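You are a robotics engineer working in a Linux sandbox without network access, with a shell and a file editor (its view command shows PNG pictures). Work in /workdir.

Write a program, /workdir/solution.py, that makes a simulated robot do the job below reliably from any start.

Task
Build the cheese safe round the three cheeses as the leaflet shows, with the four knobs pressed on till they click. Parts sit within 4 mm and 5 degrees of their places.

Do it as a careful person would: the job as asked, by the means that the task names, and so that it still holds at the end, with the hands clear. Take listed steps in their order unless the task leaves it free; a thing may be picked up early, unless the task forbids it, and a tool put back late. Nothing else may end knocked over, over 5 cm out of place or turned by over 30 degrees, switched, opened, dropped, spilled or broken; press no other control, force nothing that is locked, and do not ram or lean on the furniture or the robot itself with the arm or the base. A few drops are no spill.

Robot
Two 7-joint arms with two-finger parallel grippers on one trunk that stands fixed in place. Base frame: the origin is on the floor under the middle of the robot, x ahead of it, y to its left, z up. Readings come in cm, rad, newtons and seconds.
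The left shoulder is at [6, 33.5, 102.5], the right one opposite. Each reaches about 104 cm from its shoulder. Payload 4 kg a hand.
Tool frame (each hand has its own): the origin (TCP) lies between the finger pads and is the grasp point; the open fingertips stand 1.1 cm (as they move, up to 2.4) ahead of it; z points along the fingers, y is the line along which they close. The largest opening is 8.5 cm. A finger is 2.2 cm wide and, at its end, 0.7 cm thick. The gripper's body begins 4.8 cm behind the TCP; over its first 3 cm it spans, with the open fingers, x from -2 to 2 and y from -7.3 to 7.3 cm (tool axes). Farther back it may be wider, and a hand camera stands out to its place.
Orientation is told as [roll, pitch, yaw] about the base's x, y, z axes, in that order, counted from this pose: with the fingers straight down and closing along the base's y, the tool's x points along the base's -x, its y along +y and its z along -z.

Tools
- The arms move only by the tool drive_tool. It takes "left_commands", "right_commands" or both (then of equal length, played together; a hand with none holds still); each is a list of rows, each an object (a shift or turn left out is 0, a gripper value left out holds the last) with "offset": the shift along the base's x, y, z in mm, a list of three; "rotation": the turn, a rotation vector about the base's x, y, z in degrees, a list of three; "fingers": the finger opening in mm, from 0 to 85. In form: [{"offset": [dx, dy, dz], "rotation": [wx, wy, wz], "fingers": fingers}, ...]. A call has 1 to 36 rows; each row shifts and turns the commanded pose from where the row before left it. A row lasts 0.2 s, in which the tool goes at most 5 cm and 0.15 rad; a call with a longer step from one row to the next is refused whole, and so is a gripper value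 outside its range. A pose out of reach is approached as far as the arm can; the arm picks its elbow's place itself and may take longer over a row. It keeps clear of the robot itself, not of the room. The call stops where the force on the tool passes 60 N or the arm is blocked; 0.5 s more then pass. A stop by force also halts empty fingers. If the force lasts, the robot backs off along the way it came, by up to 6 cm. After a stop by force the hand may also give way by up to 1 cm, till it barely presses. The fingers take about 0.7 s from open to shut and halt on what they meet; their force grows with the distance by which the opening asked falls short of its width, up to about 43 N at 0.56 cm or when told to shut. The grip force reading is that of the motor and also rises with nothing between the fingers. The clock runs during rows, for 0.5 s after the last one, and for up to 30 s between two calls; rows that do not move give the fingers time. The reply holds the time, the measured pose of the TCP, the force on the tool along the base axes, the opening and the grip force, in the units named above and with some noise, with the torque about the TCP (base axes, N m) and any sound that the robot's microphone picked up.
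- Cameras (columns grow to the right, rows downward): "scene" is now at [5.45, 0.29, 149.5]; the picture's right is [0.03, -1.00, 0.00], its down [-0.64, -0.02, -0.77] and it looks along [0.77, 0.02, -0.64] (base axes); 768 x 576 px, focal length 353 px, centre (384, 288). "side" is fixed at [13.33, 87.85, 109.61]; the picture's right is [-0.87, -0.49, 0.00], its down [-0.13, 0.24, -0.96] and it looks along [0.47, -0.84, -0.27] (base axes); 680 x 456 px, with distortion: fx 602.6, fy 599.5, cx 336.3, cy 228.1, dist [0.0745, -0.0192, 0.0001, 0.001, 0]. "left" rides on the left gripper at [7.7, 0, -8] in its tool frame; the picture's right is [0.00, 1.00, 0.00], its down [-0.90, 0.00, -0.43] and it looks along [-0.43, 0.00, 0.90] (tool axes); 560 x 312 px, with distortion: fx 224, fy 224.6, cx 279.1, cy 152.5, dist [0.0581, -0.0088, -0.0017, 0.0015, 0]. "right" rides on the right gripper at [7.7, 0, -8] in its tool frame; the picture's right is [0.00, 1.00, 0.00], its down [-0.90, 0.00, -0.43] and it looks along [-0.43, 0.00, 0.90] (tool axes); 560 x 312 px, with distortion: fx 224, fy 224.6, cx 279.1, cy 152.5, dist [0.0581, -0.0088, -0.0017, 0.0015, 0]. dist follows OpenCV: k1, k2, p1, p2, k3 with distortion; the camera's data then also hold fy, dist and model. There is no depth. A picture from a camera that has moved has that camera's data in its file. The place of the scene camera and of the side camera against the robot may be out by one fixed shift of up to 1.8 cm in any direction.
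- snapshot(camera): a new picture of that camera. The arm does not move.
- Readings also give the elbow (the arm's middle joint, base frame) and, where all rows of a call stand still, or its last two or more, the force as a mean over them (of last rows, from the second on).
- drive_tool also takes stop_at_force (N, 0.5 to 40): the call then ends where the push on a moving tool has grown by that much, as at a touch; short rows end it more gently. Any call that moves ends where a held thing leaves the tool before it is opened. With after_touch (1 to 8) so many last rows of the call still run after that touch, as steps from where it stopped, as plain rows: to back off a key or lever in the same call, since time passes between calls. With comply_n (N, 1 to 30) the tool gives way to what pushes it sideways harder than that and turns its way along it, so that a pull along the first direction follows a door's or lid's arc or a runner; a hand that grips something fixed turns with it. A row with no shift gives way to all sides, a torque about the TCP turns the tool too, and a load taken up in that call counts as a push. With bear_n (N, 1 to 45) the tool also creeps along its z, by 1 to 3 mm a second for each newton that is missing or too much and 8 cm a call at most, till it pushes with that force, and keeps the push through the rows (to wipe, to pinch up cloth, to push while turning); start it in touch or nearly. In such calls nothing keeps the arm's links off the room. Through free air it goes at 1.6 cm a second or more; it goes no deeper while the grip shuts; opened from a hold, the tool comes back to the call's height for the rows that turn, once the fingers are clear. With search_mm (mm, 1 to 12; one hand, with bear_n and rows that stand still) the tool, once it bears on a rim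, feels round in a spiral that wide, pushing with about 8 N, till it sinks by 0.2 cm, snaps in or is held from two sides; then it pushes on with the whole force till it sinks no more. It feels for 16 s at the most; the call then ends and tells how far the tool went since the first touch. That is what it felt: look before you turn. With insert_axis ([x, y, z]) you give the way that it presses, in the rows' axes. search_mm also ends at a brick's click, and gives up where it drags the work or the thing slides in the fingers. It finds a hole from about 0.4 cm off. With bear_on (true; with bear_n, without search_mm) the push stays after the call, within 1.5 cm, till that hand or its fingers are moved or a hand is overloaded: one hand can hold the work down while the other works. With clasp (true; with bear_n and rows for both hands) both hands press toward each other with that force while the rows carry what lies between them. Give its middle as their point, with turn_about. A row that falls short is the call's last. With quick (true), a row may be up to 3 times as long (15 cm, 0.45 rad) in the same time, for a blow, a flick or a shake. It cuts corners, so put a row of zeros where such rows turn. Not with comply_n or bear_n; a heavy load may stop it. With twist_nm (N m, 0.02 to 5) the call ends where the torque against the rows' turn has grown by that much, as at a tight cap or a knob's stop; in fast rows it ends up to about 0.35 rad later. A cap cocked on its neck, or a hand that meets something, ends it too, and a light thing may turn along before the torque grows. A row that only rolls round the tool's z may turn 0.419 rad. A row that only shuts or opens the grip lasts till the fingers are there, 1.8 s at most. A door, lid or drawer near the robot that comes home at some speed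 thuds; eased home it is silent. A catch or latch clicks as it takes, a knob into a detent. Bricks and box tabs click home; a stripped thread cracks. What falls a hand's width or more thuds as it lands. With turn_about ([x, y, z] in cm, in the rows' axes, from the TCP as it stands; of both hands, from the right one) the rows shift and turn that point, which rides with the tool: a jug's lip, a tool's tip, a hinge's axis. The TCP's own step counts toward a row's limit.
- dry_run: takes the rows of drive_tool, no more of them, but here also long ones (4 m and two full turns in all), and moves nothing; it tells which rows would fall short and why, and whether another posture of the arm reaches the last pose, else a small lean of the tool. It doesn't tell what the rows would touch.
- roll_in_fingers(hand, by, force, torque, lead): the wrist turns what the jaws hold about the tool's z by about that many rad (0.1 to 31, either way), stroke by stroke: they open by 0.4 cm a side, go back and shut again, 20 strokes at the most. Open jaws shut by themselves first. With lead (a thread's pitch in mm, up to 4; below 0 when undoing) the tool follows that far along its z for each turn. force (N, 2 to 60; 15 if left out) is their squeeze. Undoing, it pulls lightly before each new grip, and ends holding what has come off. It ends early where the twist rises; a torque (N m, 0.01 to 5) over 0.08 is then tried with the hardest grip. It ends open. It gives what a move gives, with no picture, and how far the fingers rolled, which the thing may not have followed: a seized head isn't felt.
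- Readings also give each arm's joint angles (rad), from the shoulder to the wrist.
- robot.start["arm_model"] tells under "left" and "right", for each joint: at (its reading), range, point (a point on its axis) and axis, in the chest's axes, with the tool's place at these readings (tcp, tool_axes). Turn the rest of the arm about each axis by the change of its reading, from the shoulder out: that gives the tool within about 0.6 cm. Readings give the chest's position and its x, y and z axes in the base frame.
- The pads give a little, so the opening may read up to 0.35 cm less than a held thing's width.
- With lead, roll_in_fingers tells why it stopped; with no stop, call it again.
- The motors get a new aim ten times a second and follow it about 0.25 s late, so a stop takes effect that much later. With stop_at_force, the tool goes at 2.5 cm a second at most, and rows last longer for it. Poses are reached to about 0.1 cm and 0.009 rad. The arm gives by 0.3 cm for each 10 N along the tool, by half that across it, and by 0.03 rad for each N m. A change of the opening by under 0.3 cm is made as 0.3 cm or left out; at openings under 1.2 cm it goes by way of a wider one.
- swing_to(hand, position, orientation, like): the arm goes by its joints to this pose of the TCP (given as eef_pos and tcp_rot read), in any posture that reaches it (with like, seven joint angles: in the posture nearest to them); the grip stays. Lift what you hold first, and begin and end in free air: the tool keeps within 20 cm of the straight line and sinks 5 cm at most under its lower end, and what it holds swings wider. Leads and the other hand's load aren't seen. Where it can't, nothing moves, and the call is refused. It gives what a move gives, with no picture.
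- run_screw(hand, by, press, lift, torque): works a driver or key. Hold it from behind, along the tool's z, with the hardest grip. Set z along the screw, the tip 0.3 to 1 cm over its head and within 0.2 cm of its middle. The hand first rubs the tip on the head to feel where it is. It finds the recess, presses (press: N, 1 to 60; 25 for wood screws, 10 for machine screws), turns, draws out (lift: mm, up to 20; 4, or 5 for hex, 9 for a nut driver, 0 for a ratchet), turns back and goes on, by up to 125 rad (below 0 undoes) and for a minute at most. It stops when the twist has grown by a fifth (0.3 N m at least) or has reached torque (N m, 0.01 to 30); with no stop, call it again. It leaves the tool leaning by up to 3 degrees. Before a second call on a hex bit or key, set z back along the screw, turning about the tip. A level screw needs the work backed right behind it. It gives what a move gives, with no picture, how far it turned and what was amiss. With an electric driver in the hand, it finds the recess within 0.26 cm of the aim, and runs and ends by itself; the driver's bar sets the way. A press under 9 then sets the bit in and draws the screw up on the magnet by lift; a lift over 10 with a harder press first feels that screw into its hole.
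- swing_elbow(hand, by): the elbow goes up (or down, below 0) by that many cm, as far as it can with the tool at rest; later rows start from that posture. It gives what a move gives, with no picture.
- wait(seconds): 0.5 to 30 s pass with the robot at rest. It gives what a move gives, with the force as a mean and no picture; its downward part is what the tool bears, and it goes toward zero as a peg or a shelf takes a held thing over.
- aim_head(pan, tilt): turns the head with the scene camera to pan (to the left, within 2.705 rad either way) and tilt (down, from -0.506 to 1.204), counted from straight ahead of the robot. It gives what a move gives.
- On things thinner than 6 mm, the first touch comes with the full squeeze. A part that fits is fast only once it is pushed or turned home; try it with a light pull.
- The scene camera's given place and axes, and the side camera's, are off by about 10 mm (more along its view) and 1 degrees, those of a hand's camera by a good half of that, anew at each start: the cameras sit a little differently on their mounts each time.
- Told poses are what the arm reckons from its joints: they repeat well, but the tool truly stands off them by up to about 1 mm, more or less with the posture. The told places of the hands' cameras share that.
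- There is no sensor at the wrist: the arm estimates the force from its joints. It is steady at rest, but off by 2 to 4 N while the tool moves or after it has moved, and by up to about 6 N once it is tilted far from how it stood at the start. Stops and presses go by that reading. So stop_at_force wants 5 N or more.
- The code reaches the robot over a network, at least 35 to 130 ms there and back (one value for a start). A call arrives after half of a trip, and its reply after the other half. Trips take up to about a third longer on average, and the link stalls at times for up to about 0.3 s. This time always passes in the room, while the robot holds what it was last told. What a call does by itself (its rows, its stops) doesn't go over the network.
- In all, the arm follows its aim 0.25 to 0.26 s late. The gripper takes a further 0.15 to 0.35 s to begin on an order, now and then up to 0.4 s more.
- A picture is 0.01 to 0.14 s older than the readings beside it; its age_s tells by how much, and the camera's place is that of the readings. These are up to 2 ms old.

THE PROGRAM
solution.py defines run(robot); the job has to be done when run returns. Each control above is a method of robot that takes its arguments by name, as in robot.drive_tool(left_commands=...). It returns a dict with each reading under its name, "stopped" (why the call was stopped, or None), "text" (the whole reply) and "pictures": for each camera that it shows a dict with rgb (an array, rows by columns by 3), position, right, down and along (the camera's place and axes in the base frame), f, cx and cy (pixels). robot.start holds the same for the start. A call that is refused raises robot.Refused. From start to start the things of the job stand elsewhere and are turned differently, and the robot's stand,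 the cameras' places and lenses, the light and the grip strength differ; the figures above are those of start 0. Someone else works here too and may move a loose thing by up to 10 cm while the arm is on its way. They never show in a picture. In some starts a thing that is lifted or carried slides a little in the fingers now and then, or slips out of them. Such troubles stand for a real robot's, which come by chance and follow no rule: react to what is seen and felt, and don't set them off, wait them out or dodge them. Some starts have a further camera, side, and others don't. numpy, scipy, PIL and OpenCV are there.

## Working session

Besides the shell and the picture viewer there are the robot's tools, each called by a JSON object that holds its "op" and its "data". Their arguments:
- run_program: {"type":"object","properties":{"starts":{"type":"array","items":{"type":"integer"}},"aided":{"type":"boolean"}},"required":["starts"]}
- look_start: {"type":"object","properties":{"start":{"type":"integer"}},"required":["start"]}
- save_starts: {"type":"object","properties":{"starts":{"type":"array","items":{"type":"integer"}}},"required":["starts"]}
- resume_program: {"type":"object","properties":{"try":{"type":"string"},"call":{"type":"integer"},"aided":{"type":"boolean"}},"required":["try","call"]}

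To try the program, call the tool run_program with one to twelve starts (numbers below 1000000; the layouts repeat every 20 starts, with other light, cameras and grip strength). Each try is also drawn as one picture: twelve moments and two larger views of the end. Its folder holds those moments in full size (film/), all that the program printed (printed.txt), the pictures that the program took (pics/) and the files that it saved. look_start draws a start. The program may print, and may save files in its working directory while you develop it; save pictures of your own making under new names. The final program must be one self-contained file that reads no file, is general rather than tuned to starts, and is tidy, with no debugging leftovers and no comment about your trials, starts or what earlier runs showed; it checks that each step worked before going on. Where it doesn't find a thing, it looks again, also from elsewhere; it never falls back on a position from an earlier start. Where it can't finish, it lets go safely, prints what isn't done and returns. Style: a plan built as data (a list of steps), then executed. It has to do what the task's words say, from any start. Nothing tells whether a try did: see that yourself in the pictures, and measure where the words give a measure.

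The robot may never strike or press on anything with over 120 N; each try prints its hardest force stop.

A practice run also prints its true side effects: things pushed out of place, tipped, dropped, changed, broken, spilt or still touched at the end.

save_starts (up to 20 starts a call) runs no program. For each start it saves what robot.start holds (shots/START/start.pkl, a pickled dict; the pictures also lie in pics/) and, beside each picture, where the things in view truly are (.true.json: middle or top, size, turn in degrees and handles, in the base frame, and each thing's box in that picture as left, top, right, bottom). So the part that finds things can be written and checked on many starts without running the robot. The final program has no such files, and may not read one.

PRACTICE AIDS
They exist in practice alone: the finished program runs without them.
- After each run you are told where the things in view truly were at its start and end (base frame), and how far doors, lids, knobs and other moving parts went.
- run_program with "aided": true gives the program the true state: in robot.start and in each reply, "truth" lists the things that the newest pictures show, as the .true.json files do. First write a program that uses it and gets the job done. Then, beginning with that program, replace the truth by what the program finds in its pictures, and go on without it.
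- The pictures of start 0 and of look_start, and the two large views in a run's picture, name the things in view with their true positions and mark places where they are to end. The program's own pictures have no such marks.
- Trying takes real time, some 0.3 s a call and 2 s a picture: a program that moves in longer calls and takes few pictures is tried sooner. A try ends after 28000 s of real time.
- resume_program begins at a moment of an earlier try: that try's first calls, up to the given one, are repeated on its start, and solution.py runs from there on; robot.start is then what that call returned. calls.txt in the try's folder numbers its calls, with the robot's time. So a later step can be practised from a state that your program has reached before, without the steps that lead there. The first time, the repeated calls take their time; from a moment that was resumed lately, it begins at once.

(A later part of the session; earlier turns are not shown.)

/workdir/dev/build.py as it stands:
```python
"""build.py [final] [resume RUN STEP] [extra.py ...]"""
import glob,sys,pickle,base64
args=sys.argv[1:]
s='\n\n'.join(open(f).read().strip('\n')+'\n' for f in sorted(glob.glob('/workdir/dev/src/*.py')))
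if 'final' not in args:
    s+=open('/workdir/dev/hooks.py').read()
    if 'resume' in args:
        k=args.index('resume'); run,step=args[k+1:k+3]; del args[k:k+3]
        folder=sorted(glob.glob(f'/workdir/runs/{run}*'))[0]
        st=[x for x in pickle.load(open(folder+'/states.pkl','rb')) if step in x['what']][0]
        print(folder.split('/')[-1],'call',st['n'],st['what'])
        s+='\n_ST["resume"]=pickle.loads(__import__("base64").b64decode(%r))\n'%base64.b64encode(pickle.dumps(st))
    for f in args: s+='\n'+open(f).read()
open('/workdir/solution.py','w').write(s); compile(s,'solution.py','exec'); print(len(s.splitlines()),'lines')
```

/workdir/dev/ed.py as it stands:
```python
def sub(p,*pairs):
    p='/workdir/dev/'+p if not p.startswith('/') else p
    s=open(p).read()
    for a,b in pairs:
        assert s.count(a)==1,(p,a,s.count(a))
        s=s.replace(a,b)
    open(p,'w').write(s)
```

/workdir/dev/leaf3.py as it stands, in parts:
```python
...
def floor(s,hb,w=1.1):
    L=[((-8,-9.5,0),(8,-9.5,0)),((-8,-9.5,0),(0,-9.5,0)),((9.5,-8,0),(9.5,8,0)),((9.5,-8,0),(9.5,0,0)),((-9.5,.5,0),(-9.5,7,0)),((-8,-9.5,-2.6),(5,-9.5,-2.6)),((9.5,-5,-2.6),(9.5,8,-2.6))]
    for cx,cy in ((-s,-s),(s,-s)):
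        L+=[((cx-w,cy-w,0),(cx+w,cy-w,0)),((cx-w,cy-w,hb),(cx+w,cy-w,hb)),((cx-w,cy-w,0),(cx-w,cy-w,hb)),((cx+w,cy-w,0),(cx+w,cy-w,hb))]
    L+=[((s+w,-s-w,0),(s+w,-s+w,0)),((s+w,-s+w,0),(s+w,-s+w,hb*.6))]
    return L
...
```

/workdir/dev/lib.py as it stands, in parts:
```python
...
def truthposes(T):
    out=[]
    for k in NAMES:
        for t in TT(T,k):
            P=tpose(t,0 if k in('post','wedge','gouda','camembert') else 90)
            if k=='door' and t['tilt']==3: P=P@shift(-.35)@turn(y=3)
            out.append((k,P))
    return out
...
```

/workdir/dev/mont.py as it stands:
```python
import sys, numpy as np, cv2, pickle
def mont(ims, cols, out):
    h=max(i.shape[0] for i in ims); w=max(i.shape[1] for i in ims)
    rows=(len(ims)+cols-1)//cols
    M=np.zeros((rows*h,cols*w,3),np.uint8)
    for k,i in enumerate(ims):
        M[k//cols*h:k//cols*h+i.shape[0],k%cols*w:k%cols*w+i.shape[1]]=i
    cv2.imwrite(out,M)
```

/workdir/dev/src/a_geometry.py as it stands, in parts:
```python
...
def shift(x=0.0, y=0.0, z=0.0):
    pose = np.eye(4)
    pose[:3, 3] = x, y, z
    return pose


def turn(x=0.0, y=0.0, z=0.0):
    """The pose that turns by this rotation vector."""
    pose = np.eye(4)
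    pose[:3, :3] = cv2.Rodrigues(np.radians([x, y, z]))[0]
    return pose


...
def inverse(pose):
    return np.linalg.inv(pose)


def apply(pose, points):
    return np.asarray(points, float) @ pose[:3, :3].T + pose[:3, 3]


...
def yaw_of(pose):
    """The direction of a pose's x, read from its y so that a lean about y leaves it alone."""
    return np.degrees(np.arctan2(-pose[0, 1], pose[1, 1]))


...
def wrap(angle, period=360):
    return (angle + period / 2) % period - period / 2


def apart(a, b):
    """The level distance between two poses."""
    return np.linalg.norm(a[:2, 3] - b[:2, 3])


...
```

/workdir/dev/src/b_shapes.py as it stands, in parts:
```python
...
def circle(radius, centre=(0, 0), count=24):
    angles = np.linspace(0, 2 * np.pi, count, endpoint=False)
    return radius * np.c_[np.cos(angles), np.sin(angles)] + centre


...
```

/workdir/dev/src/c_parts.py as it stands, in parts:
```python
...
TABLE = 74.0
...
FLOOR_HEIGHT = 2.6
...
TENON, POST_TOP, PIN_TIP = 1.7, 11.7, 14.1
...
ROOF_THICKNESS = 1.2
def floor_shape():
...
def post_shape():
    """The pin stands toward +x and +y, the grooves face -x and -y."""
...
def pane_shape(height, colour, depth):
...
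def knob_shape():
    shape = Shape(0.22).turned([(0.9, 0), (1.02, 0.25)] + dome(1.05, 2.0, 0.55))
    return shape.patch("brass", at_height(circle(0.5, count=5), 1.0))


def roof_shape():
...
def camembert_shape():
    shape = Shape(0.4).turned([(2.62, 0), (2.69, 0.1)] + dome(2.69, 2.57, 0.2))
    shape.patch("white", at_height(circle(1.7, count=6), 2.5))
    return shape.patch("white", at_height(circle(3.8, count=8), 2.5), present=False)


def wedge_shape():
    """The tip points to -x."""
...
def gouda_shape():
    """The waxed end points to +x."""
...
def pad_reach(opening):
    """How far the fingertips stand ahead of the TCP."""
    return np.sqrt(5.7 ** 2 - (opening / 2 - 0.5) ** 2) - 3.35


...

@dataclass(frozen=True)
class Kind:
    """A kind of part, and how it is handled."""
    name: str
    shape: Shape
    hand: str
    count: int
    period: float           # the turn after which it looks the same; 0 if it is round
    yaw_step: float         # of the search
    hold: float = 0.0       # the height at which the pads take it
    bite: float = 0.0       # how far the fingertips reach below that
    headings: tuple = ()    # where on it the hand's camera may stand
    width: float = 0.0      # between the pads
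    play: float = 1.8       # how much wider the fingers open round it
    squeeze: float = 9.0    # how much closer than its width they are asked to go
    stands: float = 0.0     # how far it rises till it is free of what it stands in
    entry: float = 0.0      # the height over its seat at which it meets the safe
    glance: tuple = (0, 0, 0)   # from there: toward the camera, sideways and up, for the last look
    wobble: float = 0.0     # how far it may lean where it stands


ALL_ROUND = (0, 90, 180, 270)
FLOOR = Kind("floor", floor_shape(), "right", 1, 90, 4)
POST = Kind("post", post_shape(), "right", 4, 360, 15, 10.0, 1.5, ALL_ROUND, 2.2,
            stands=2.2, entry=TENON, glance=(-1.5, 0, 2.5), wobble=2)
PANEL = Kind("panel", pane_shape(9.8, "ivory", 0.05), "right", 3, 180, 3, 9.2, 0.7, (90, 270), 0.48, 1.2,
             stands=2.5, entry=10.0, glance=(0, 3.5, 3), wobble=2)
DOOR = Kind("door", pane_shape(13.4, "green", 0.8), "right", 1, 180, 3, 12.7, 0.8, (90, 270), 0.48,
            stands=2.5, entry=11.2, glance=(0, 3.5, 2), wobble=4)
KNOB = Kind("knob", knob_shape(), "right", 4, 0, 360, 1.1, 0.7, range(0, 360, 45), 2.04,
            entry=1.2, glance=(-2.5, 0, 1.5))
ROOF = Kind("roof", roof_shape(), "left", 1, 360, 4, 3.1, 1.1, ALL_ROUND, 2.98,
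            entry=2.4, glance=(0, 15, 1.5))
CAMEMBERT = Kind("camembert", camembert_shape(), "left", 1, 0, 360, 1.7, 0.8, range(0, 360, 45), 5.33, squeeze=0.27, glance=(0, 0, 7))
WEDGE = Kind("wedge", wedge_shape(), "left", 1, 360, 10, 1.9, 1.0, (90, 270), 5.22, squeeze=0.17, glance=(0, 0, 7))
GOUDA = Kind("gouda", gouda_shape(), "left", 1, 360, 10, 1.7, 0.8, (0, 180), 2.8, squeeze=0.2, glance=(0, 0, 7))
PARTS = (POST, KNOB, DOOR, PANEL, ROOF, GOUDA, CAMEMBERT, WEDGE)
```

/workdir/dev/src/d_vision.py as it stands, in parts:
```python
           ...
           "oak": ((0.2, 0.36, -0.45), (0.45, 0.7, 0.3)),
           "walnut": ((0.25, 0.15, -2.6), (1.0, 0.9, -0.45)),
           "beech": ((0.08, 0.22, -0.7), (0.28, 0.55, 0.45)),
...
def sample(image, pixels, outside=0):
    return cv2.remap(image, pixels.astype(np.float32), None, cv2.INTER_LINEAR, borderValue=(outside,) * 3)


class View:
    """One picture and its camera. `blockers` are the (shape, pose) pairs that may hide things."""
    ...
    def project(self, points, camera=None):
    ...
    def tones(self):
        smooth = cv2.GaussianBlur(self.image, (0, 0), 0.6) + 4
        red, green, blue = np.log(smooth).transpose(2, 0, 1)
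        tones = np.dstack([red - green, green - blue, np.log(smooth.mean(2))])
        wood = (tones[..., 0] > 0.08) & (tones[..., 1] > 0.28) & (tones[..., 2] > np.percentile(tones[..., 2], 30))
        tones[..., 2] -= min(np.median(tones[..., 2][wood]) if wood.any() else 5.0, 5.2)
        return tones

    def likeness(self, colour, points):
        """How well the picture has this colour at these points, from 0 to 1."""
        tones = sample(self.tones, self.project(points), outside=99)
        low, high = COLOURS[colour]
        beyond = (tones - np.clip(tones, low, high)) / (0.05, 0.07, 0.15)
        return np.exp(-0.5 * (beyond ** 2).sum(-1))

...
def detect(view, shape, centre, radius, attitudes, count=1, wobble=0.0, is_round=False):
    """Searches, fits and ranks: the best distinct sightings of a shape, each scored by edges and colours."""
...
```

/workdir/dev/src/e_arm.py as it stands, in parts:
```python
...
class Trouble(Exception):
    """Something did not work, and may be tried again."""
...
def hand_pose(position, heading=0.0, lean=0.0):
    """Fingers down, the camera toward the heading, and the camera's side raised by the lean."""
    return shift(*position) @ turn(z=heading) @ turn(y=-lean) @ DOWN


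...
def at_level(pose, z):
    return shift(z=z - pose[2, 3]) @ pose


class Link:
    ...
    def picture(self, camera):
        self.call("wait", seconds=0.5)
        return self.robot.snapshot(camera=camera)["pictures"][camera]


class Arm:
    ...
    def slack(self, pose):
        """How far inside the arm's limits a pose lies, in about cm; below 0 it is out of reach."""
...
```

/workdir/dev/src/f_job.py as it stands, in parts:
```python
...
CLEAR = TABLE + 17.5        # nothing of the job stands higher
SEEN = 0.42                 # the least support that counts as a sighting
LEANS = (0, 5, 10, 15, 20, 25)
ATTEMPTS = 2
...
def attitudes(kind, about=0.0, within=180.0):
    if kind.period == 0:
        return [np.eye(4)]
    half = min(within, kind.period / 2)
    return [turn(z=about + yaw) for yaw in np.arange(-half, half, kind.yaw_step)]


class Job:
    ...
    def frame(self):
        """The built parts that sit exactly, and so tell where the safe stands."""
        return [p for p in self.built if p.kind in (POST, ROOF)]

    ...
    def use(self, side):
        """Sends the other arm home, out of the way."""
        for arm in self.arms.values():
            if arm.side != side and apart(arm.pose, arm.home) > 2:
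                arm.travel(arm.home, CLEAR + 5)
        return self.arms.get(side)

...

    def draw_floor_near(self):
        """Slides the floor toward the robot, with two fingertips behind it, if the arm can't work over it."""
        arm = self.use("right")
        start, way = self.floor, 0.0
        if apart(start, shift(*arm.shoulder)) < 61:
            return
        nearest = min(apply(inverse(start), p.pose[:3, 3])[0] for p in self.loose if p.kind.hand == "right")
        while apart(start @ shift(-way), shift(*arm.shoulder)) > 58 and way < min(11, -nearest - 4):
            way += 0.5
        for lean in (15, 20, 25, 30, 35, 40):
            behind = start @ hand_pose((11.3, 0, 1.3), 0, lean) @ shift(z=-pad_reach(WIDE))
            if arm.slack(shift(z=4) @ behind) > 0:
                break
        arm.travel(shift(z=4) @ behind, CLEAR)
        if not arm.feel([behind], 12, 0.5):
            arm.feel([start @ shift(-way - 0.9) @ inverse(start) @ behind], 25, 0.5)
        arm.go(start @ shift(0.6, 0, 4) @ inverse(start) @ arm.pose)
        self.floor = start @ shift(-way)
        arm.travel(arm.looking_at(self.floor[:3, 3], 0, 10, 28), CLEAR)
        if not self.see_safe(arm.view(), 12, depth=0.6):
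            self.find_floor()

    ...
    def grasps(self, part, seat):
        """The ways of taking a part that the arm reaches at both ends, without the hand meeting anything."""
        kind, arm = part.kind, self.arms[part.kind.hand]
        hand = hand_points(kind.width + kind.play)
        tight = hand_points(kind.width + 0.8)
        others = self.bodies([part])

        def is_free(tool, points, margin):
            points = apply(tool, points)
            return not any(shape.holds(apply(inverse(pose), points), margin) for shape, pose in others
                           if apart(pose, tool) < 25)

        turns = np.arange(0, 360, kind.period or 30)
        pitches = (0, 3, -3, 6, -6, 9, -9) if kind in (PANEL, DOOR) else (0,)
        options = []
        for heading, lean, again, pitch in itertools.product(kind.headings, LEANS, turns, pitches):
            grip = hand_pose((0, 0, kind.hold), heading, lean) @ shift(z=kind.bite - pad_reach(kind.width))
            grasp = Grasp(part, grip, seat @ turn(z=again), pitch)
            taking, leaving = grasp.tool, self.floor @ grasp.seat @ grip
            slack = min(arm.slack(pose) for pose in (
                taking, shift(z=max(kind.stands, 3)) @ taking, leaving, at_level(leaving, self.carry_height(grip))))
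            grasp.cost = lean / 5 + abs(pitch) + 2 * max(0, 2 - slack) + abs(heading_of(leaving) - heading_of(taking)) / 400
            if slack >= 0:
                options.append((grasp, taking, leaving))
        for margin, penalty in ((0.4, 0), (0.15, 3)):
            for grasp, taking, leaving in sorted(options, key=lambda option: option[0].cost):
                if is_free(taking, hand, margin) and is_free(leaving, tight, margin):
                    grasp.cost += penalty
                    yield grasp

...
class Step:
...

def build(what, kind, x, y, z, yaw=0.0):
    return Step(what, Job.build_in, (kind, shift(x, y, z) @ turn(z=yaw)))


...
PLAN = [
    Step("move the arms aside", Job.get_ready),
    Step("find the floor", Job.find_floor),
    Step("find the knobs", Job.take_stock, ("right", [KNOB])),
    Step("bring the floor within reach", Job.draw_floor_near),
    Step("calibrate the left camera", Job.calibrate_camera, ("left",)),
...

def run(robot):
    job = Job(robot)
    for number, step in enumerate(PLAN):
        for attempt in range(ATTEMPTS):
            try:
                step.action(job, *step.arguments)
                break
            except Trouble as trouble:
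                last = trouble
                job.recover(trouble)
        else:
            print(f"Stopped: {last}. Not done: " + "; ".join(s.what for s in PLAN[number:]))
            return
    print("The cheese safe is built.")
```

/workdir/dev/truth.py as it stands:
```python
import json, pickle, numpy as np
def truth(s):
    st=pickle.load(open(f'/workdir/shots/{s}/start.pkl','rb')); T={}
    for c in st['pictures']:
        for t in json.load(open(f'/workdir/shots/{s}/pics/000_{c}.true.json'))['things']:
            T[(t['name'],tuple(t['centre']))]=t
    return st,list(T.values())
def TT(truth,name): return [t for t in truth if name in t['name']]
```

View /workdir/runs/023_start31/film.png

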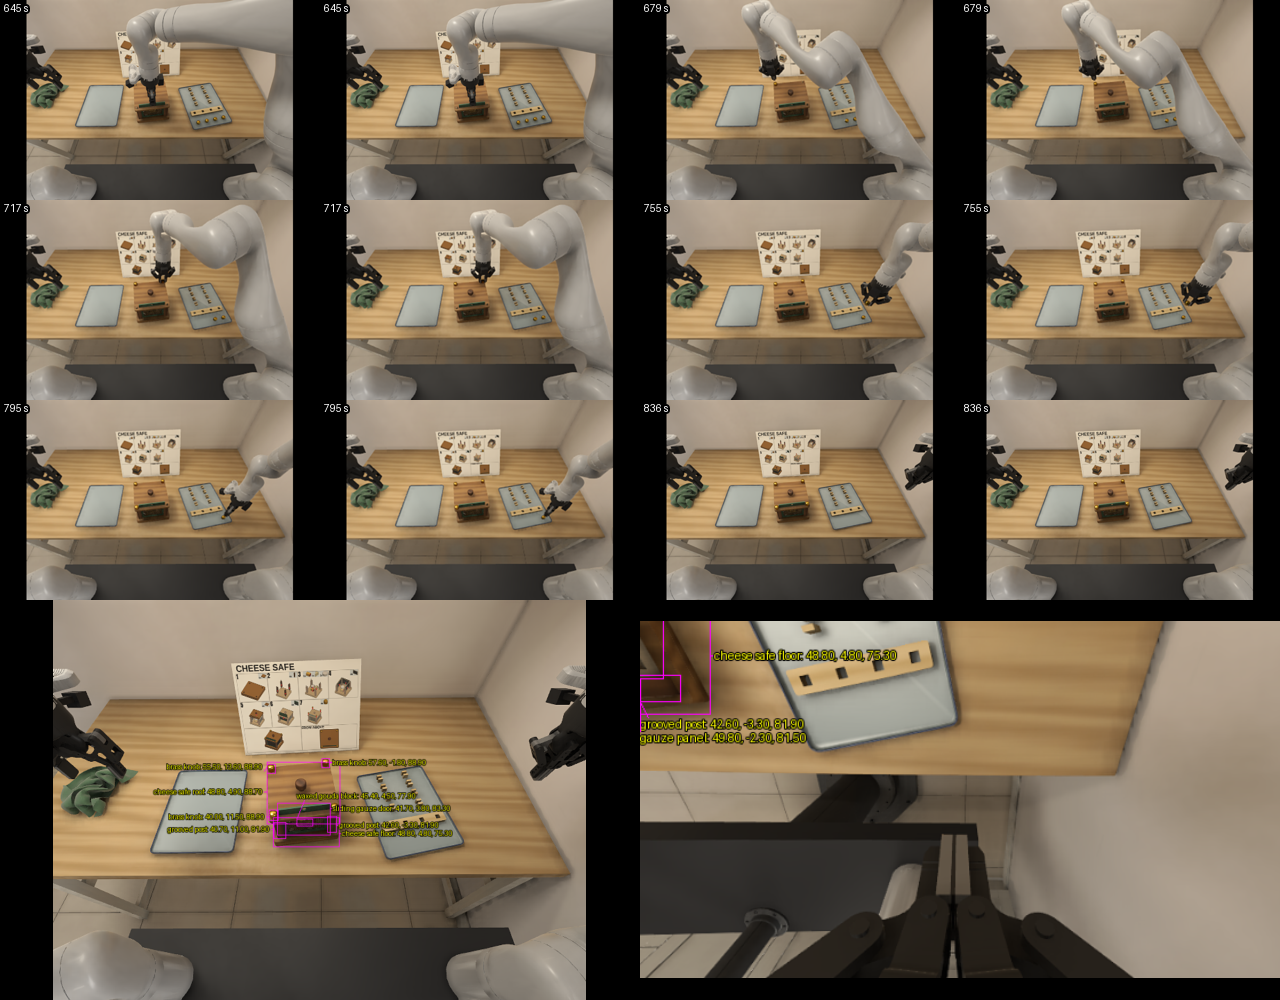

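```bash
cd /workdir && cat > dev/t8.py <<'E'
exec(open('/workdir/dev/lib.py').read())
from truth import truth
class R: pass
for s in range(20):
    st,T=truth(s); r=R(); r.start=st; job=Job(r); P=truthposes(T)
    F=[p for n,p in P if n=='floor'][0]; F=F@turn(z=wrap(yaw_of(F),90)-yaw_of(F))
    seats=[x.arguments for x in PLAN if x.action is Job.build_in]
    def worst(floor,leans):
        out=[]
        for kind,seat in seats:
            arm=job.arms[kind.hand]; best=-99
            for h,l,a in itertools.product(kind.headings,leans,(0,)):
                grip=hand_pose((0,0,kind.hold),h,l)@shift(z=kind.bite-pad_reach(kind.width)); L=floor@seat@grip
                top=TABLE+(17.6 if kind in(DOOR,KNOB) else 15.8)+grip[2,3]
                best=max(best,min(arm.slack(L),arm.slack(at_level(L,top))))
            out.append((best,kind.name))
        return min(out)
    res=[]
    for leans in (LEANS[:3],LEANS[:4],LEANS[:5],LEANS):
        way=0
        while worst(F@shift(-way),leans)[0]<1 and way<20: way+=.5
        res.append((way,worst(F@shift(-max(way-.5,0)),leans)[1][:5]))
    kn=min(apply(inverse(F),p[:3,3])[0] for n,p in P if n=='knob')
    ed=min(p[0,3] for n,p in P if n in('knob','camembert','gouda'))
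    print(s,F[:2,3],round(yaw_of(F)),'d %.0f'%apart(F,shift(6,-33.5)),res,'knob line %.1f'%kn,'min x %.1f'%ed)
E
python3 dev/t8.py
```

```text
0 [67.4  3. ] -14 d 71 [(19.0, 'post'), (15.5, 'post'), (12.0, 'post'), (9.0, 'post')] knob line -8.8 min x 52.1
1 [53.8  2.2] 25 d 60 [(1.0, 'panel'), (0.5, 'panel'), (0, 'panel'), (0, 'panel')] knob line -30.1 min x 38.0
2 [62.1  5.4] 1 d 68 [(11.5, 'post'), (8.5, 'post'), (5.5, 'post'), (2.5, 'panel')] knob line -13.7 min x 48.8
3 [52.3 -6.6] 4 d 54 [(0, 'post'), (0, 'panel'), (0, 'post'), (0, 'post')] knob line -15.4 min x 38.5
4 [68.9 -6.2] 2 d 69 [(9.5, 'post'), (8.5, 'panel'), (7.5, 'panel'), (6.5, 'panel')] knob line -18.3 min x 51.7
5 [48.5 -1. ] -4 d 54 [(0, 'post'), (0, 'post'), (0, 'post'), (0, 'post')] knob line -13.8 min x 32.8
6 [52.8 -7.8] 8 d 53 [(0, 'wedge'), (0, 'panel'), (0, 'post'), (0, 'post')] knob line -19.0 min x 38.1
7 [58.5 -4.9] -15 d 60 [(1.0, 'post'), (0, 'post'), (0, 'post'), (0, 'wedge')] knob line -8.3 min x 42.3
8 [57.3  4.9] 6 d 64 [(5.5, 'post'), (2.5, 'post'), (0.5, 'panel'), (0, 'panel')] knob line -18.0 min x 42.7
9 [53.9 -5. ] -1 d 56 [(0, 'post'), (0, 'post'), (0, 'panel'), (0, 'post')] knob line -15.6 min x 37.7
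10 [53.7  5.8] 2 d 62 [(3.5, 'post'), (0.5, 'post'), (0, 'post'), (0, 'post')] knob line -17.5 min x 37.4
11 [53.2  5.2] 8 d 61 [(2.0, 'post'), (0, 'post'), (0, 'panel'), (0, 'panel')] knob line -19.1 min x 37.8
12 [54.1  5.4] -7 d 62 [(4.5, 'post'), (1.5, 'post'), (0, 'post'), (0, 'post')] knob line -11.5 min x 38.6
13 [57.5  0.2] 22 d 62 [(3.0, 'panel'), (2.5, 'panel'), (2.0, 'panel'), (1.5, 'panel')] knob line -25.3 min x 42.5
14 [54.2 -5.8] 11 d 56 [(0, 'panel'), (0, 'panel'), (0, 'panel'), (0, 'panel')] knob line -22.3 min x 37.7
15 [62.3  3. ] -12 d 67 [(12.0, 'post'), (9.0, 'post'), (6.0, 'post'), (3.0, 'post')] knob line -7.9 min x 47.8
16 [63.3  0.7] -2 d 67 [(9.5, 'post'), (6.5, 'post'), (3.5, 'post'), (1.5, 'panel')] knob line -14.0 min x 47.9
17 [48.8 -9.3] -22 d 49 [(0, 'wedge'), (0, 'wedge'), (0, 'wedge'), (0, 'wedge')] knob line -6.2 min x 32.2
18 [67.1 -2.9] 0 d 68 [(10.0, 'post'), (7.5, 'panel'), (6.0, 'panel'), (5.0, 'panel')] knob line -13.0 min x 54.1
19 [63.8 -0.4] 2 d 67 [(8.0, 'post'), (5.0, 'post'), (4.0, 'panel'), (2.5, 'panel')] knob line -16.1 min x 48.8
```

```bash
cd /workdir && python3 - <<'E'
import sys; sys.path.insert(0,'dev')
from ed import sub
s=open('dev/src/c_parts.py').read()
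a=s.index('@dataclass(frozen=True)\nclass Kind')
s=s[:a]+'''@dataclass(frozen=True)
class Kind:
    """A kind of part, and how it is handled."""
    name: str
    shape: Shape
    hand: str
    count: int
    period: float           # the turn after which it looks the same; 0 if it is round
    yaw_step: float         # of the search
    hold: float = 0.0       # the height at which the pads take it
    bite: float = 0.0       # how far the fingertips reach below that
    width: float = 0.0      # between the pads
    headings: tuple = ()    # where on it the hand's camera may stand
    ways: tuple = (0,)      # the turns in which it may be seated
    play: float = 1.8       # how much wider the fingers open round it
    squeeze: float = 9.0    # how much closer than its width they are asked to go
    stands: float = 0.0     # how far it rises till it is free of what it stands in
    entry: float = 0.0      # the height over its seat at which it meets the safe
    glance: tuple = (0, 0, 7)   # from there: toward the camera, sideways and up, for the last look
    wobble: float = 0.0     # how far it may lean where it stands

    def grip(self, heading, lean):
        """The tool in the part's frame. A leaning hand takes it higher, to keep its tips off the ground."""
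        height = self.hold + min(np.sin(np.radians(lean)), self.bite - 0.2)
        return hand_pose((0, 0, height), heading, lean) @ shift(z=self.bite - pad_reach(self.width))


def every(step):
    return tuple(range(0, 360, step))


FLOOR = Kind("floor", floor_shape(), "right", 1, 90, 4)
POST = Kind("post", post_shape(), "right", 4, 360, 15, hold=10.0, bite=1.5, width=2.2, headings=every(90),
            stands=2.2, entry=TENON, glance=(-1.5, 0, 2.5), wobble=2)
PANEL = Kind("panel", pane_shape(9.8, "ivory", 0.05), "right", 3, 180, 3, hold=9.2, bite=0.7, width=0.48,
             headings=(90, 270), ways=(0, 180), play=1.2, stands=2.5, entry=10.0, glance=(0, 3.5, 3), wobble=2)
DOOR = Kind("door", pane_shape(13.4, "green", 0.8), "right", 1, 180, 3, hold=12.7, bite=0.8, width=0.48,
            headings=(90, 270), stands=2.5, entry=11.2, glance=(0, 3.5, 2), wobble=4)
KNOB = Kind("knob", knob_shape(), "right", 4, 0, 360, hold=1.1, bite=0.7, width=2.04, headings=every(45),
            ways=every(30), entry=1.2, glance=(-2.5, 0, 1.5))
ROOF = Kind("roof", roof_shape(), "left", 1, 360, 4, hold=3.1, bite=1.1, width=2.98, headings=every(90),
            entry=2.4, glance=(0, 15, 1.5))
CAMEMBERT = Kind("camembert", camembert_shape(), "left", 1, 0, 360, hold=1.7, bite=0.8, width=5.33,
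                 headings=every(45), ways=every(30), squeeze=0.27)
WEDGE = Kind("wedge", wedge_shape(), "left", 1, 360, 10, hold=1.9, bite=1.0, width=5.22, headings=(90, 270),
             squeeze=0.17)
GOUDA = Kind("gouda", gouda_shape(), "left", 1, 360, 10, hold=1.7, bite=0.8, width=2.8, headings=(0, 180),
             squeeze=0.2)
PARTS = (POST, KNOB, DOOR, PANEL, ROOF, GOUDA, CAMEMBERT, WEDGE)
'''
open('dev/src/c_parts.py','w').write(s)
sub('src/d_vision.py',('''           "walnut":''','''           "table": ((0.1, 0.28, -0.75), (0.36, 0.7, 0.45)),
           "walnut":'''))
sub('src/f_job.py',
("""        turns = np.arange(0, 360, kind.period or 30)
""",""),
("in itertools.product(kind.headings, LEANS, turns, pitches):\n            grip = hand_pose((0, 0, kind.hold), heading, lean) @ shift(z=kind.bite - pad_reach(kind.width))\n",
 "in itertools.product(kind.headings, LEANS, kind.ways, pitches):\n            grip = kind.grip(heading, lean)\n"),
("LEANS = (0, 5, 10, 15, 20, 25)","LEANS = (0, 5, 10, 15, 20, 25, 30)"),
("""    Step("find the knobs", Job.take_stock, ("right", [KNOB])),
""",""))
s=open('dev/src/f_job.py').read()
a=s.index('    def draw_floor_near'); b=s.index('        for lean in (15, 20, 25, 30, 35, 40):')
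s=s[:a]+'''    def is_handy(self, floor, most_lean):
        """Whether the arms reach every seat on a floor that stands there."""
        def reaches(kind, seat, grip):
            low, arm = floor @ seat @ grip, self.arms[kind.hand]
            return min(arm.slack(low), arm.slack(at_level(low, CLEAR - 1.5 + grip[2, 3]))) >= 1

        return all(any(reaches(kind, seat, kind.grip(heading, lean))
                       for lean in LEANS if lean <= most_lean for heading in kind.headings)
                   for kind, seat in SEATS.values())

    def room_in_front(self):
        """How far the head's camera sees bare table in front of the floor."""
        self.use(None)
        view = View(self.link.picture("scene"))
        found = detect(view, FLOOR.shape, self.floor[:3, 3], 5, attitudes(FLOOR, yaw_of(self.floor), 10))
        if not found:
            raise Trouble("the head's camera does not show the floor")
        ways = np.arange(1.5, 20, 0.5)
        strips = np.dstack(np.meshgrid(-9.5 - ways, np.linspace(-10, 10, 11), 0, indexing="ij"))
        return ways[np.argmax(view.likeness("table", apply(found[0].pose, strips)).min(1) < 0.3) - 1]

    def draw_floor_near(self):
        """Slides the floor toward the robot, with two fingertips behind it, if the arms can't work over it."""
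        arm, start, way = self.arms["right"], self.floor, 0.0
        if self.is_handy(start, 20):
            return
        room = self.room_in_front()
        while way < room - 1 and not self.is_handy(start @ shift(-way), 15):
            way += 0.5
'''+s[b:]
a=s.index('def build(what'); b=s.index('def run(robot)')
s=s[:a]+'''def seat(kind, x, y, z, yaw=0.0):
    return kind, shift(x, y, z) @ turn(z=yaw)


def build(*names):
    return [Step(f"put in the {name}", Job.build_in, SEATS[name]) for name in names]


def fasten(*names):
    return [step for name in names for step in (*build(name), Step(f"click the {name} home", Job.press_home))]


POST_FOOT = FLOOR_HEIGHT - TENON
ROOF_FOOT = POST_FOOT + POST_TOP
KNOB_FOOT = ROOF_FOOT + ROOF_THICKNESS + 0.1

# Where the leaflet shows each part, in the floor's frame.
SEATS = {"back left post": seat(POST, 7.2, 7.2, POST_FOOT, 0),
         "back right post": seat(POST, 7.2, -7.2, POST_FOOT, -90),
         "front left post": seat(POST, -7.2, 7.2, POST_FOOT, 90),
         "front right post": seat(POST, -7.2, -7.2, POST_FOOT, 180),
         "camembert": seat(CAMEMBERT, 2.4, 2.8, FLOOR_HEIGHT),
         "blue cheese wedge": seat(WEDGE, 2.4, -3.4, FLOOR_HEIGHT),
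         "gouda block": seat(GOUDA, -3.4, 0, FLOOR_HEIGHT, -90),
         "left panel": seat(PANEL, 0, 7.2, FLOOR_HEIGHT, 90),
         "back panel": seat(PANEL, 7.2, 0, FLOOR_HEIGHT),
         "right panel": seat(PANEL, 0, -7.2, FLOOR_HEIGHT, 90),
         "roof": seat(ROOF, 0, 0, ROOF_FOOT),
         "door": seat(DOOR, -7.2, 0, FLOOR_HEIGHT),
         "back left knob": seat(KNOB, 7.8, 7.8, KNOB_FOOT),
         "back right knob": seat(KNOB, 7.8, -7.8, KNOB_FOOT),
         "front left knob": seat(KNOB, -7.8, 7.8, KNOB_FOOT),
         "front right knob": seat(KNOB, -7.8, -7.8, KNOB_FOOT)}

PLAN = [
    Step("move the arms aside", Job.get_ready),
    Step("find the floor", Job.find_floor),
    Step("bring the floor within reach", Job.draw_floor_near),
    Step("calibrate the left camera", Job.calibrate_camera, ("left",)),
    Step("calibrate the right camera", Job.calibrate_camera, ("right",)),
    Step("find the posts, panels, door and knobs", Job.take_stock, ("right",)),
    *build("back left post", "back right post", "front left post", "front right post"),
    Step("find the cheeses and the roof", Job.take_stock, ("left",)),
    *build("camembert", "blue cheese wedge", "gouda block"),
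    *build("left panel", "back panel", "right panel"),
    *build("roof", "door"),
    *fasten("back left knob", "back right knob", "front left knob", "front right knob"),
    Step("take the hands clear", Job.use, (None,)),
]


'''+s[b:]
open('dev/src/f_job.py','w').write(s)
E
cat > dev/t9.py <<'E'
exec(open('/workdir/dev/lib.py').read())
from truth import truth
ims=[]
for s in range(0,40):
    st,T=truth(s); P=truthposes(T)
    F=[p for n,p in P if n=='floor'][0]; F=F@turn(z=wrap(yaw_of(F),90)-yaw_of(F))
    view=View(st['pictures']['scene'])
    found=detect(view,FLOOR.shape,F[:3,3],5,attitudes(FLOOR,yaw_of(F),10))
    if not found: print(s,'none'); continue
    ways=np.arange(1.5,20,.5)
    strips=np.dstack(np.meshgrid(-9.5-ways,np.linspace(-10,10,11),0,indexing='ij'))
    L=view.likeness('table',apply(found[0].pose,strips))
    tn=sample(view.tones,view.project(apply(found[0].pose,strips[:8]))).reshape(-1,3)
    print(s,'%.2f'%found[0].support,ways[np.argmax(L.min(1)<.3)-1],tn.min(0),tn.max(0))
E
python3 dev/t9.py; python3 dev/build.py
```

```text
0 0.86 19.5 [ 0.169  0.299 -0.163] [0.216 0.362 0.21 ]
1 0.84 19.5 [ 0.201  0.327 -0.38 ] [0.265 0.399 0.056]
2 0.88 19.5 [ 0.164  0.304 -0.341] [0.214 0.35  0.049]
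3 0.81 14.0 [ 0.147  0.28  -0.413] [0.215 0.362 0.014]
4 0.87 19.5 [ 0.182  0.28  -0.141] [0.231 0.354 0.122]
5 0.71 19.5 [ 0.211  0.319 -0.207] [0.252 0.395 0.115]
6 0.83 19.5 [ 0.194  0.298 -0.341] [0.26  0.376 0.075]
7 0.90 19.5 [ 0.185  0.28  -0.269] [0.244 0.348 0.178]
8 0.87 19.5 [ 0.168  0.275 -0.314] [0.225 0.341 0.096]
9 0.89 18.0 [ 0.18   0.276 -0.266] [0.232 0.352 0.092]
10 0.93 15.5 [ 0.165  0.299 -0.185] [0.224 0.366 0.108]
11 0.95 19.5 [ 0.178  0.309 -0.378] [0.256 0.388 0.179]
12 0.89 19.5 [ 0.115  0.262 -0.119] [0.164 0.355 0.24 ]
13 0.52 19.5 [ 0.198  0.312 -0.328] [0.264 0.379 0.095]
14 0.89 19.5 [ 0.187  0.335 -0.394] [0.243 0.42  0.057]
15 0.88 19.5 [ 0.153  0.302 -0.378] [0.228 0.37  0.186]
16 0.85 19.5 [ 0.164  0.292 -0.133] [0.2  0.35 0.06]
17 0.87 5.0 [ 0.023  0.258 -0.103] [0.211 0.351 0.258]
18 0.89 19.5 [ 0.129  0.274 -0.214] [0.196 0.34  0.131]
19 0.85 16.0 [ 0.15   0.277 -0.162] [0.214 0.355 0.155]
20 0.90 13.5 [ 0.207  0.29  -0.185] [0.253 0.351 0.198]
21 0.91 19.5 [ 0.184  0.305 -0.267] [0.238 0.391 0.106]
22 0.81 19.5 [ 0.192  0.26  -0.104] [0.228 0.346 0.195]
23 0.83 19.5 [ 0.187  0.353 -0.423] [0.249 0.424 0.019]
24 0.85 19.5 [ 0.16   0.297 -0.227] [0.21  0.388 0.119]
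25 0.90 14.0 [ 0.146  0.277 -0.208] [0.209 0.366 0.114]
26 0.54 12.0 [ 0.149  0.248 -0.114] [0.195 0.342 0.169]
27 0.89 19.5 [ 0.189  0.306 -0.385] [0.242 0.378 0.045]
28 0.89 19.5 [ 0.241  0.35  -0.423] [0.294 0.412 0.061]
29 0.45 19.5 [ 0.234  0.331 -0.253] [0.289 0.418 0.135]
30 0.72 19.5 [ 0.148  0.258 -0.212] [0.195 0.326 0.114]
31 0.65 19.5 [ 0.203  0.341 -0.348] [0.261 0.424 0.098]
32 0.91 19.5 [ 0.207  0.269 -0.281] [0.261 0.337 0.088]
33 0.80 19.5 [ 0.191  0.302 -0.388] [0.251 0.377 0.099]
34 0.92 19.5 [ 0.186  0.298 -0.425] [0.247 0.375 0.032]
35 0.93 19.5 [ 0.214  0.335 -0.191] [0.27  0.398 0.164]
36 0.94 18.0 [ 0.163  0.278 -0.095] [0.215 0.379 0.139]
37 0.91 15.0 [ 0.188  0.304 -0.178] [0.24  0.393 0.195]
38 0.71 19.5 [ 0.169  0.267 -0.183] [0.225 0.333 0.182]
39 0.81 19.5 [ 0.147  0.305 -0.099] [0.183 0.381 0.174]
1428 lines
```

```bash
cd /workdir && cat > dev/t9.py <<'E'
exec(open('/workdir/dev/lib.py').read())
from truth import truth
ims=[]
for s in list(range(0,20))+[20,22,24,35,36,38,39]:
    st,T=truth(s); P=truthposes(T)
    F=[p for n,p in P if n=='floor'][0]; F=F@turn(z=wrap(yaw_of(F),90)-yaw_of(F))
    view=View(st['pictures']['scene'])
    found=detect(view,FLOOR.shape,F[:3,3],5,attitudes(FLOOR,yaw_of(F),10))
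    ways=np.arange(1.5,20,.5)
    strips=np.dstack(np.meshgrid(-9.5-ways,np.linspace(-10,10,11),0,indexing='ij'))
    tn=sample(view.tones,view.project(apply(found[0].pose,strips)))
    w=tn[...,:2].sum(2); ref=np.median(w[:4]); bad=(abs(w-ref)>.14)|(abs(tn[...,2]-np.median(tn[:4,:,2]))>.6)
    k=np.argmax(bad.any(1))-1
    print(s,ways[k],'ref %.2f'%ref,'far',tn[-1,5])
    if s in (0,2,4,15,16,18,19,13,17):
        im=view.image[:,:,::-1].astype(np.uint8).copy()
        for q in view.project(apply(found[0].pose,strips[k])): cv2.circle(im,tuple(int(x) for x in q),1,(0,0,255),-1)
        c=view.project(apply(found[0].pose,[-6,0,0])).astype(int); ims.append(cv2.resize(im[max(0,c[1]-90):c[1]+110,max(0,c[0]-140):c[0]+140],(420,300)))
mont(ims,3,'view/a.png')
E
python3 dev/t9.py
```

```text
0 12.5 ref 0.53 far [ 0.148  0.201 -0.543]
1 15.5 ref 0.58 far [ 0.186  0.251 -0.563]
2 13.0 ref 0.54 far [ 0.141  0.241 -0.512]
3 13.5 ref 0.50 far [ 0.105  0.142 -0.462]
4 14.5 ref 0.50 far [ 0.188  0.216 -0.583]
5 14.0 ref 0.56 far [ 0.222  0.237 -0.517]
6 12.0 ref 0.56 far [ 0.173  0.207 -0.439]
7 13.0 ref 0.53 far [ 0.164  0.215 -0.454]
8 14.0 ref 0.52 far [ 0.154  0.236 -0.437]
9 14.5 ref 0.49 far [ 0.17   0.235 -0.529]
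10 14.5 ref 0.51 far [ 0.136  0.198 -0.394]
11 14.0 ref 0.57 far [ 0.174  0.269 -0.472]
12 13.5 ref 0.43 far [ 0.111  0.231 -0.489]
13 13.5 ref 0.56 far [ 0.197  0.245 -0.544]
14 13.5 ref 0.59 far [ 0.181  0.292 -0.527]
15 11.5 ref 0.54 far [ 0.145  0.273 -0.524]
16 14.0 ref 0.48 far [ 0.176  0.252 -0.552]
17 1.5 ref 0.47 far [ 0.153  0.223 -0.356]
18 13.0 ref 0.47 far [ 0.127  0.193 -0.606]
19 14.5 ref 0.47 far [ 0.192  0.227 -0.688]
20 11.5 ref 0.56 far [ 0.212  0.239 -0.744]
22 13.0 ref 0.54 far [ 0.191  0.228 -0.552]
24 15.0 ref 0.49 far [ 0.146  0.199 -0.574]
35 11.5 ref 0.61 far [ 0.215  0.281 -0.443]
36 13.5 ref 0.49 far [ 0.175  0.199 -0.631]
38 13.5 ref 0.51 far [ 0.176  0.227 -0.554]
39 14.0 ref 0.49 far [ 0.141  0.275 -0.578]
```

View /workdir/view/a.png

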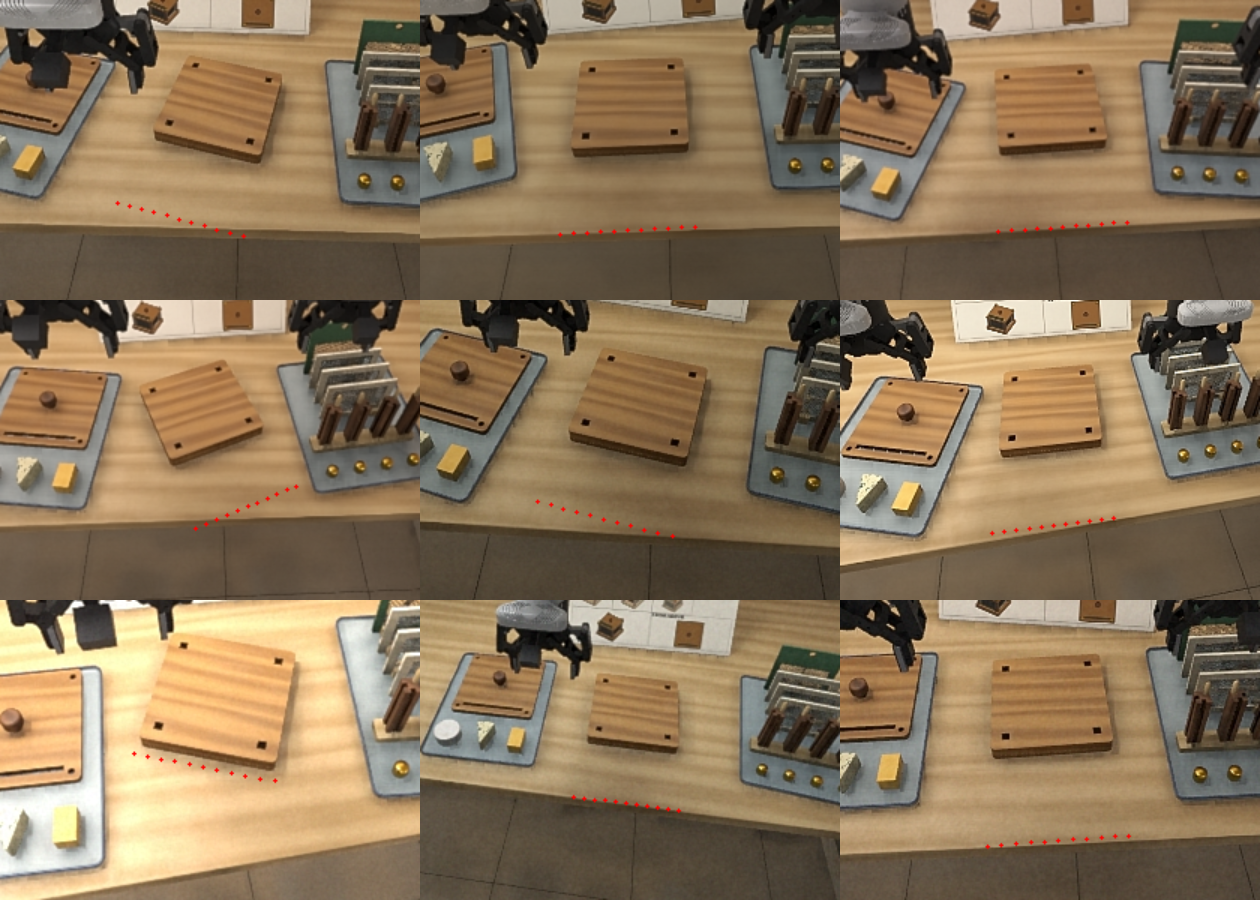

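```bash
cd /workdir && python3 - <<'E'
import sys; sys.path.insert(0,'dev')
from ed import sub
sub('src/d_vision.py',('''           "table": ((0.1, 0.28, -0.75), (0.36, 0.7, 0.45)),
''',''))
sub('src/f_job.py',
("""        return ways[np.argmax(view.likeness("table", apply(found[0].pose, strips)).min(1) < 0.3) - 1]
""","""        tones = sample(view.tones, view.project(apply(found[0].pose, strips)))
        warmth, light = tones[..., :2].sum(2), tones[..., 2] - np.median(tones[:4, :, 2])
        other = (warmth < 0.12) | (light < -0.6) | (warmth < np.median(warmth[:4]) - 0.14) & (light < -0.15)
        return min(ways[other.any(1)], default=ways[-1])
"""),
("while way < room - 1 and","while way < room - 2.5 and"))
E
python3 dev/build.py
```

```text
1430 lines
```

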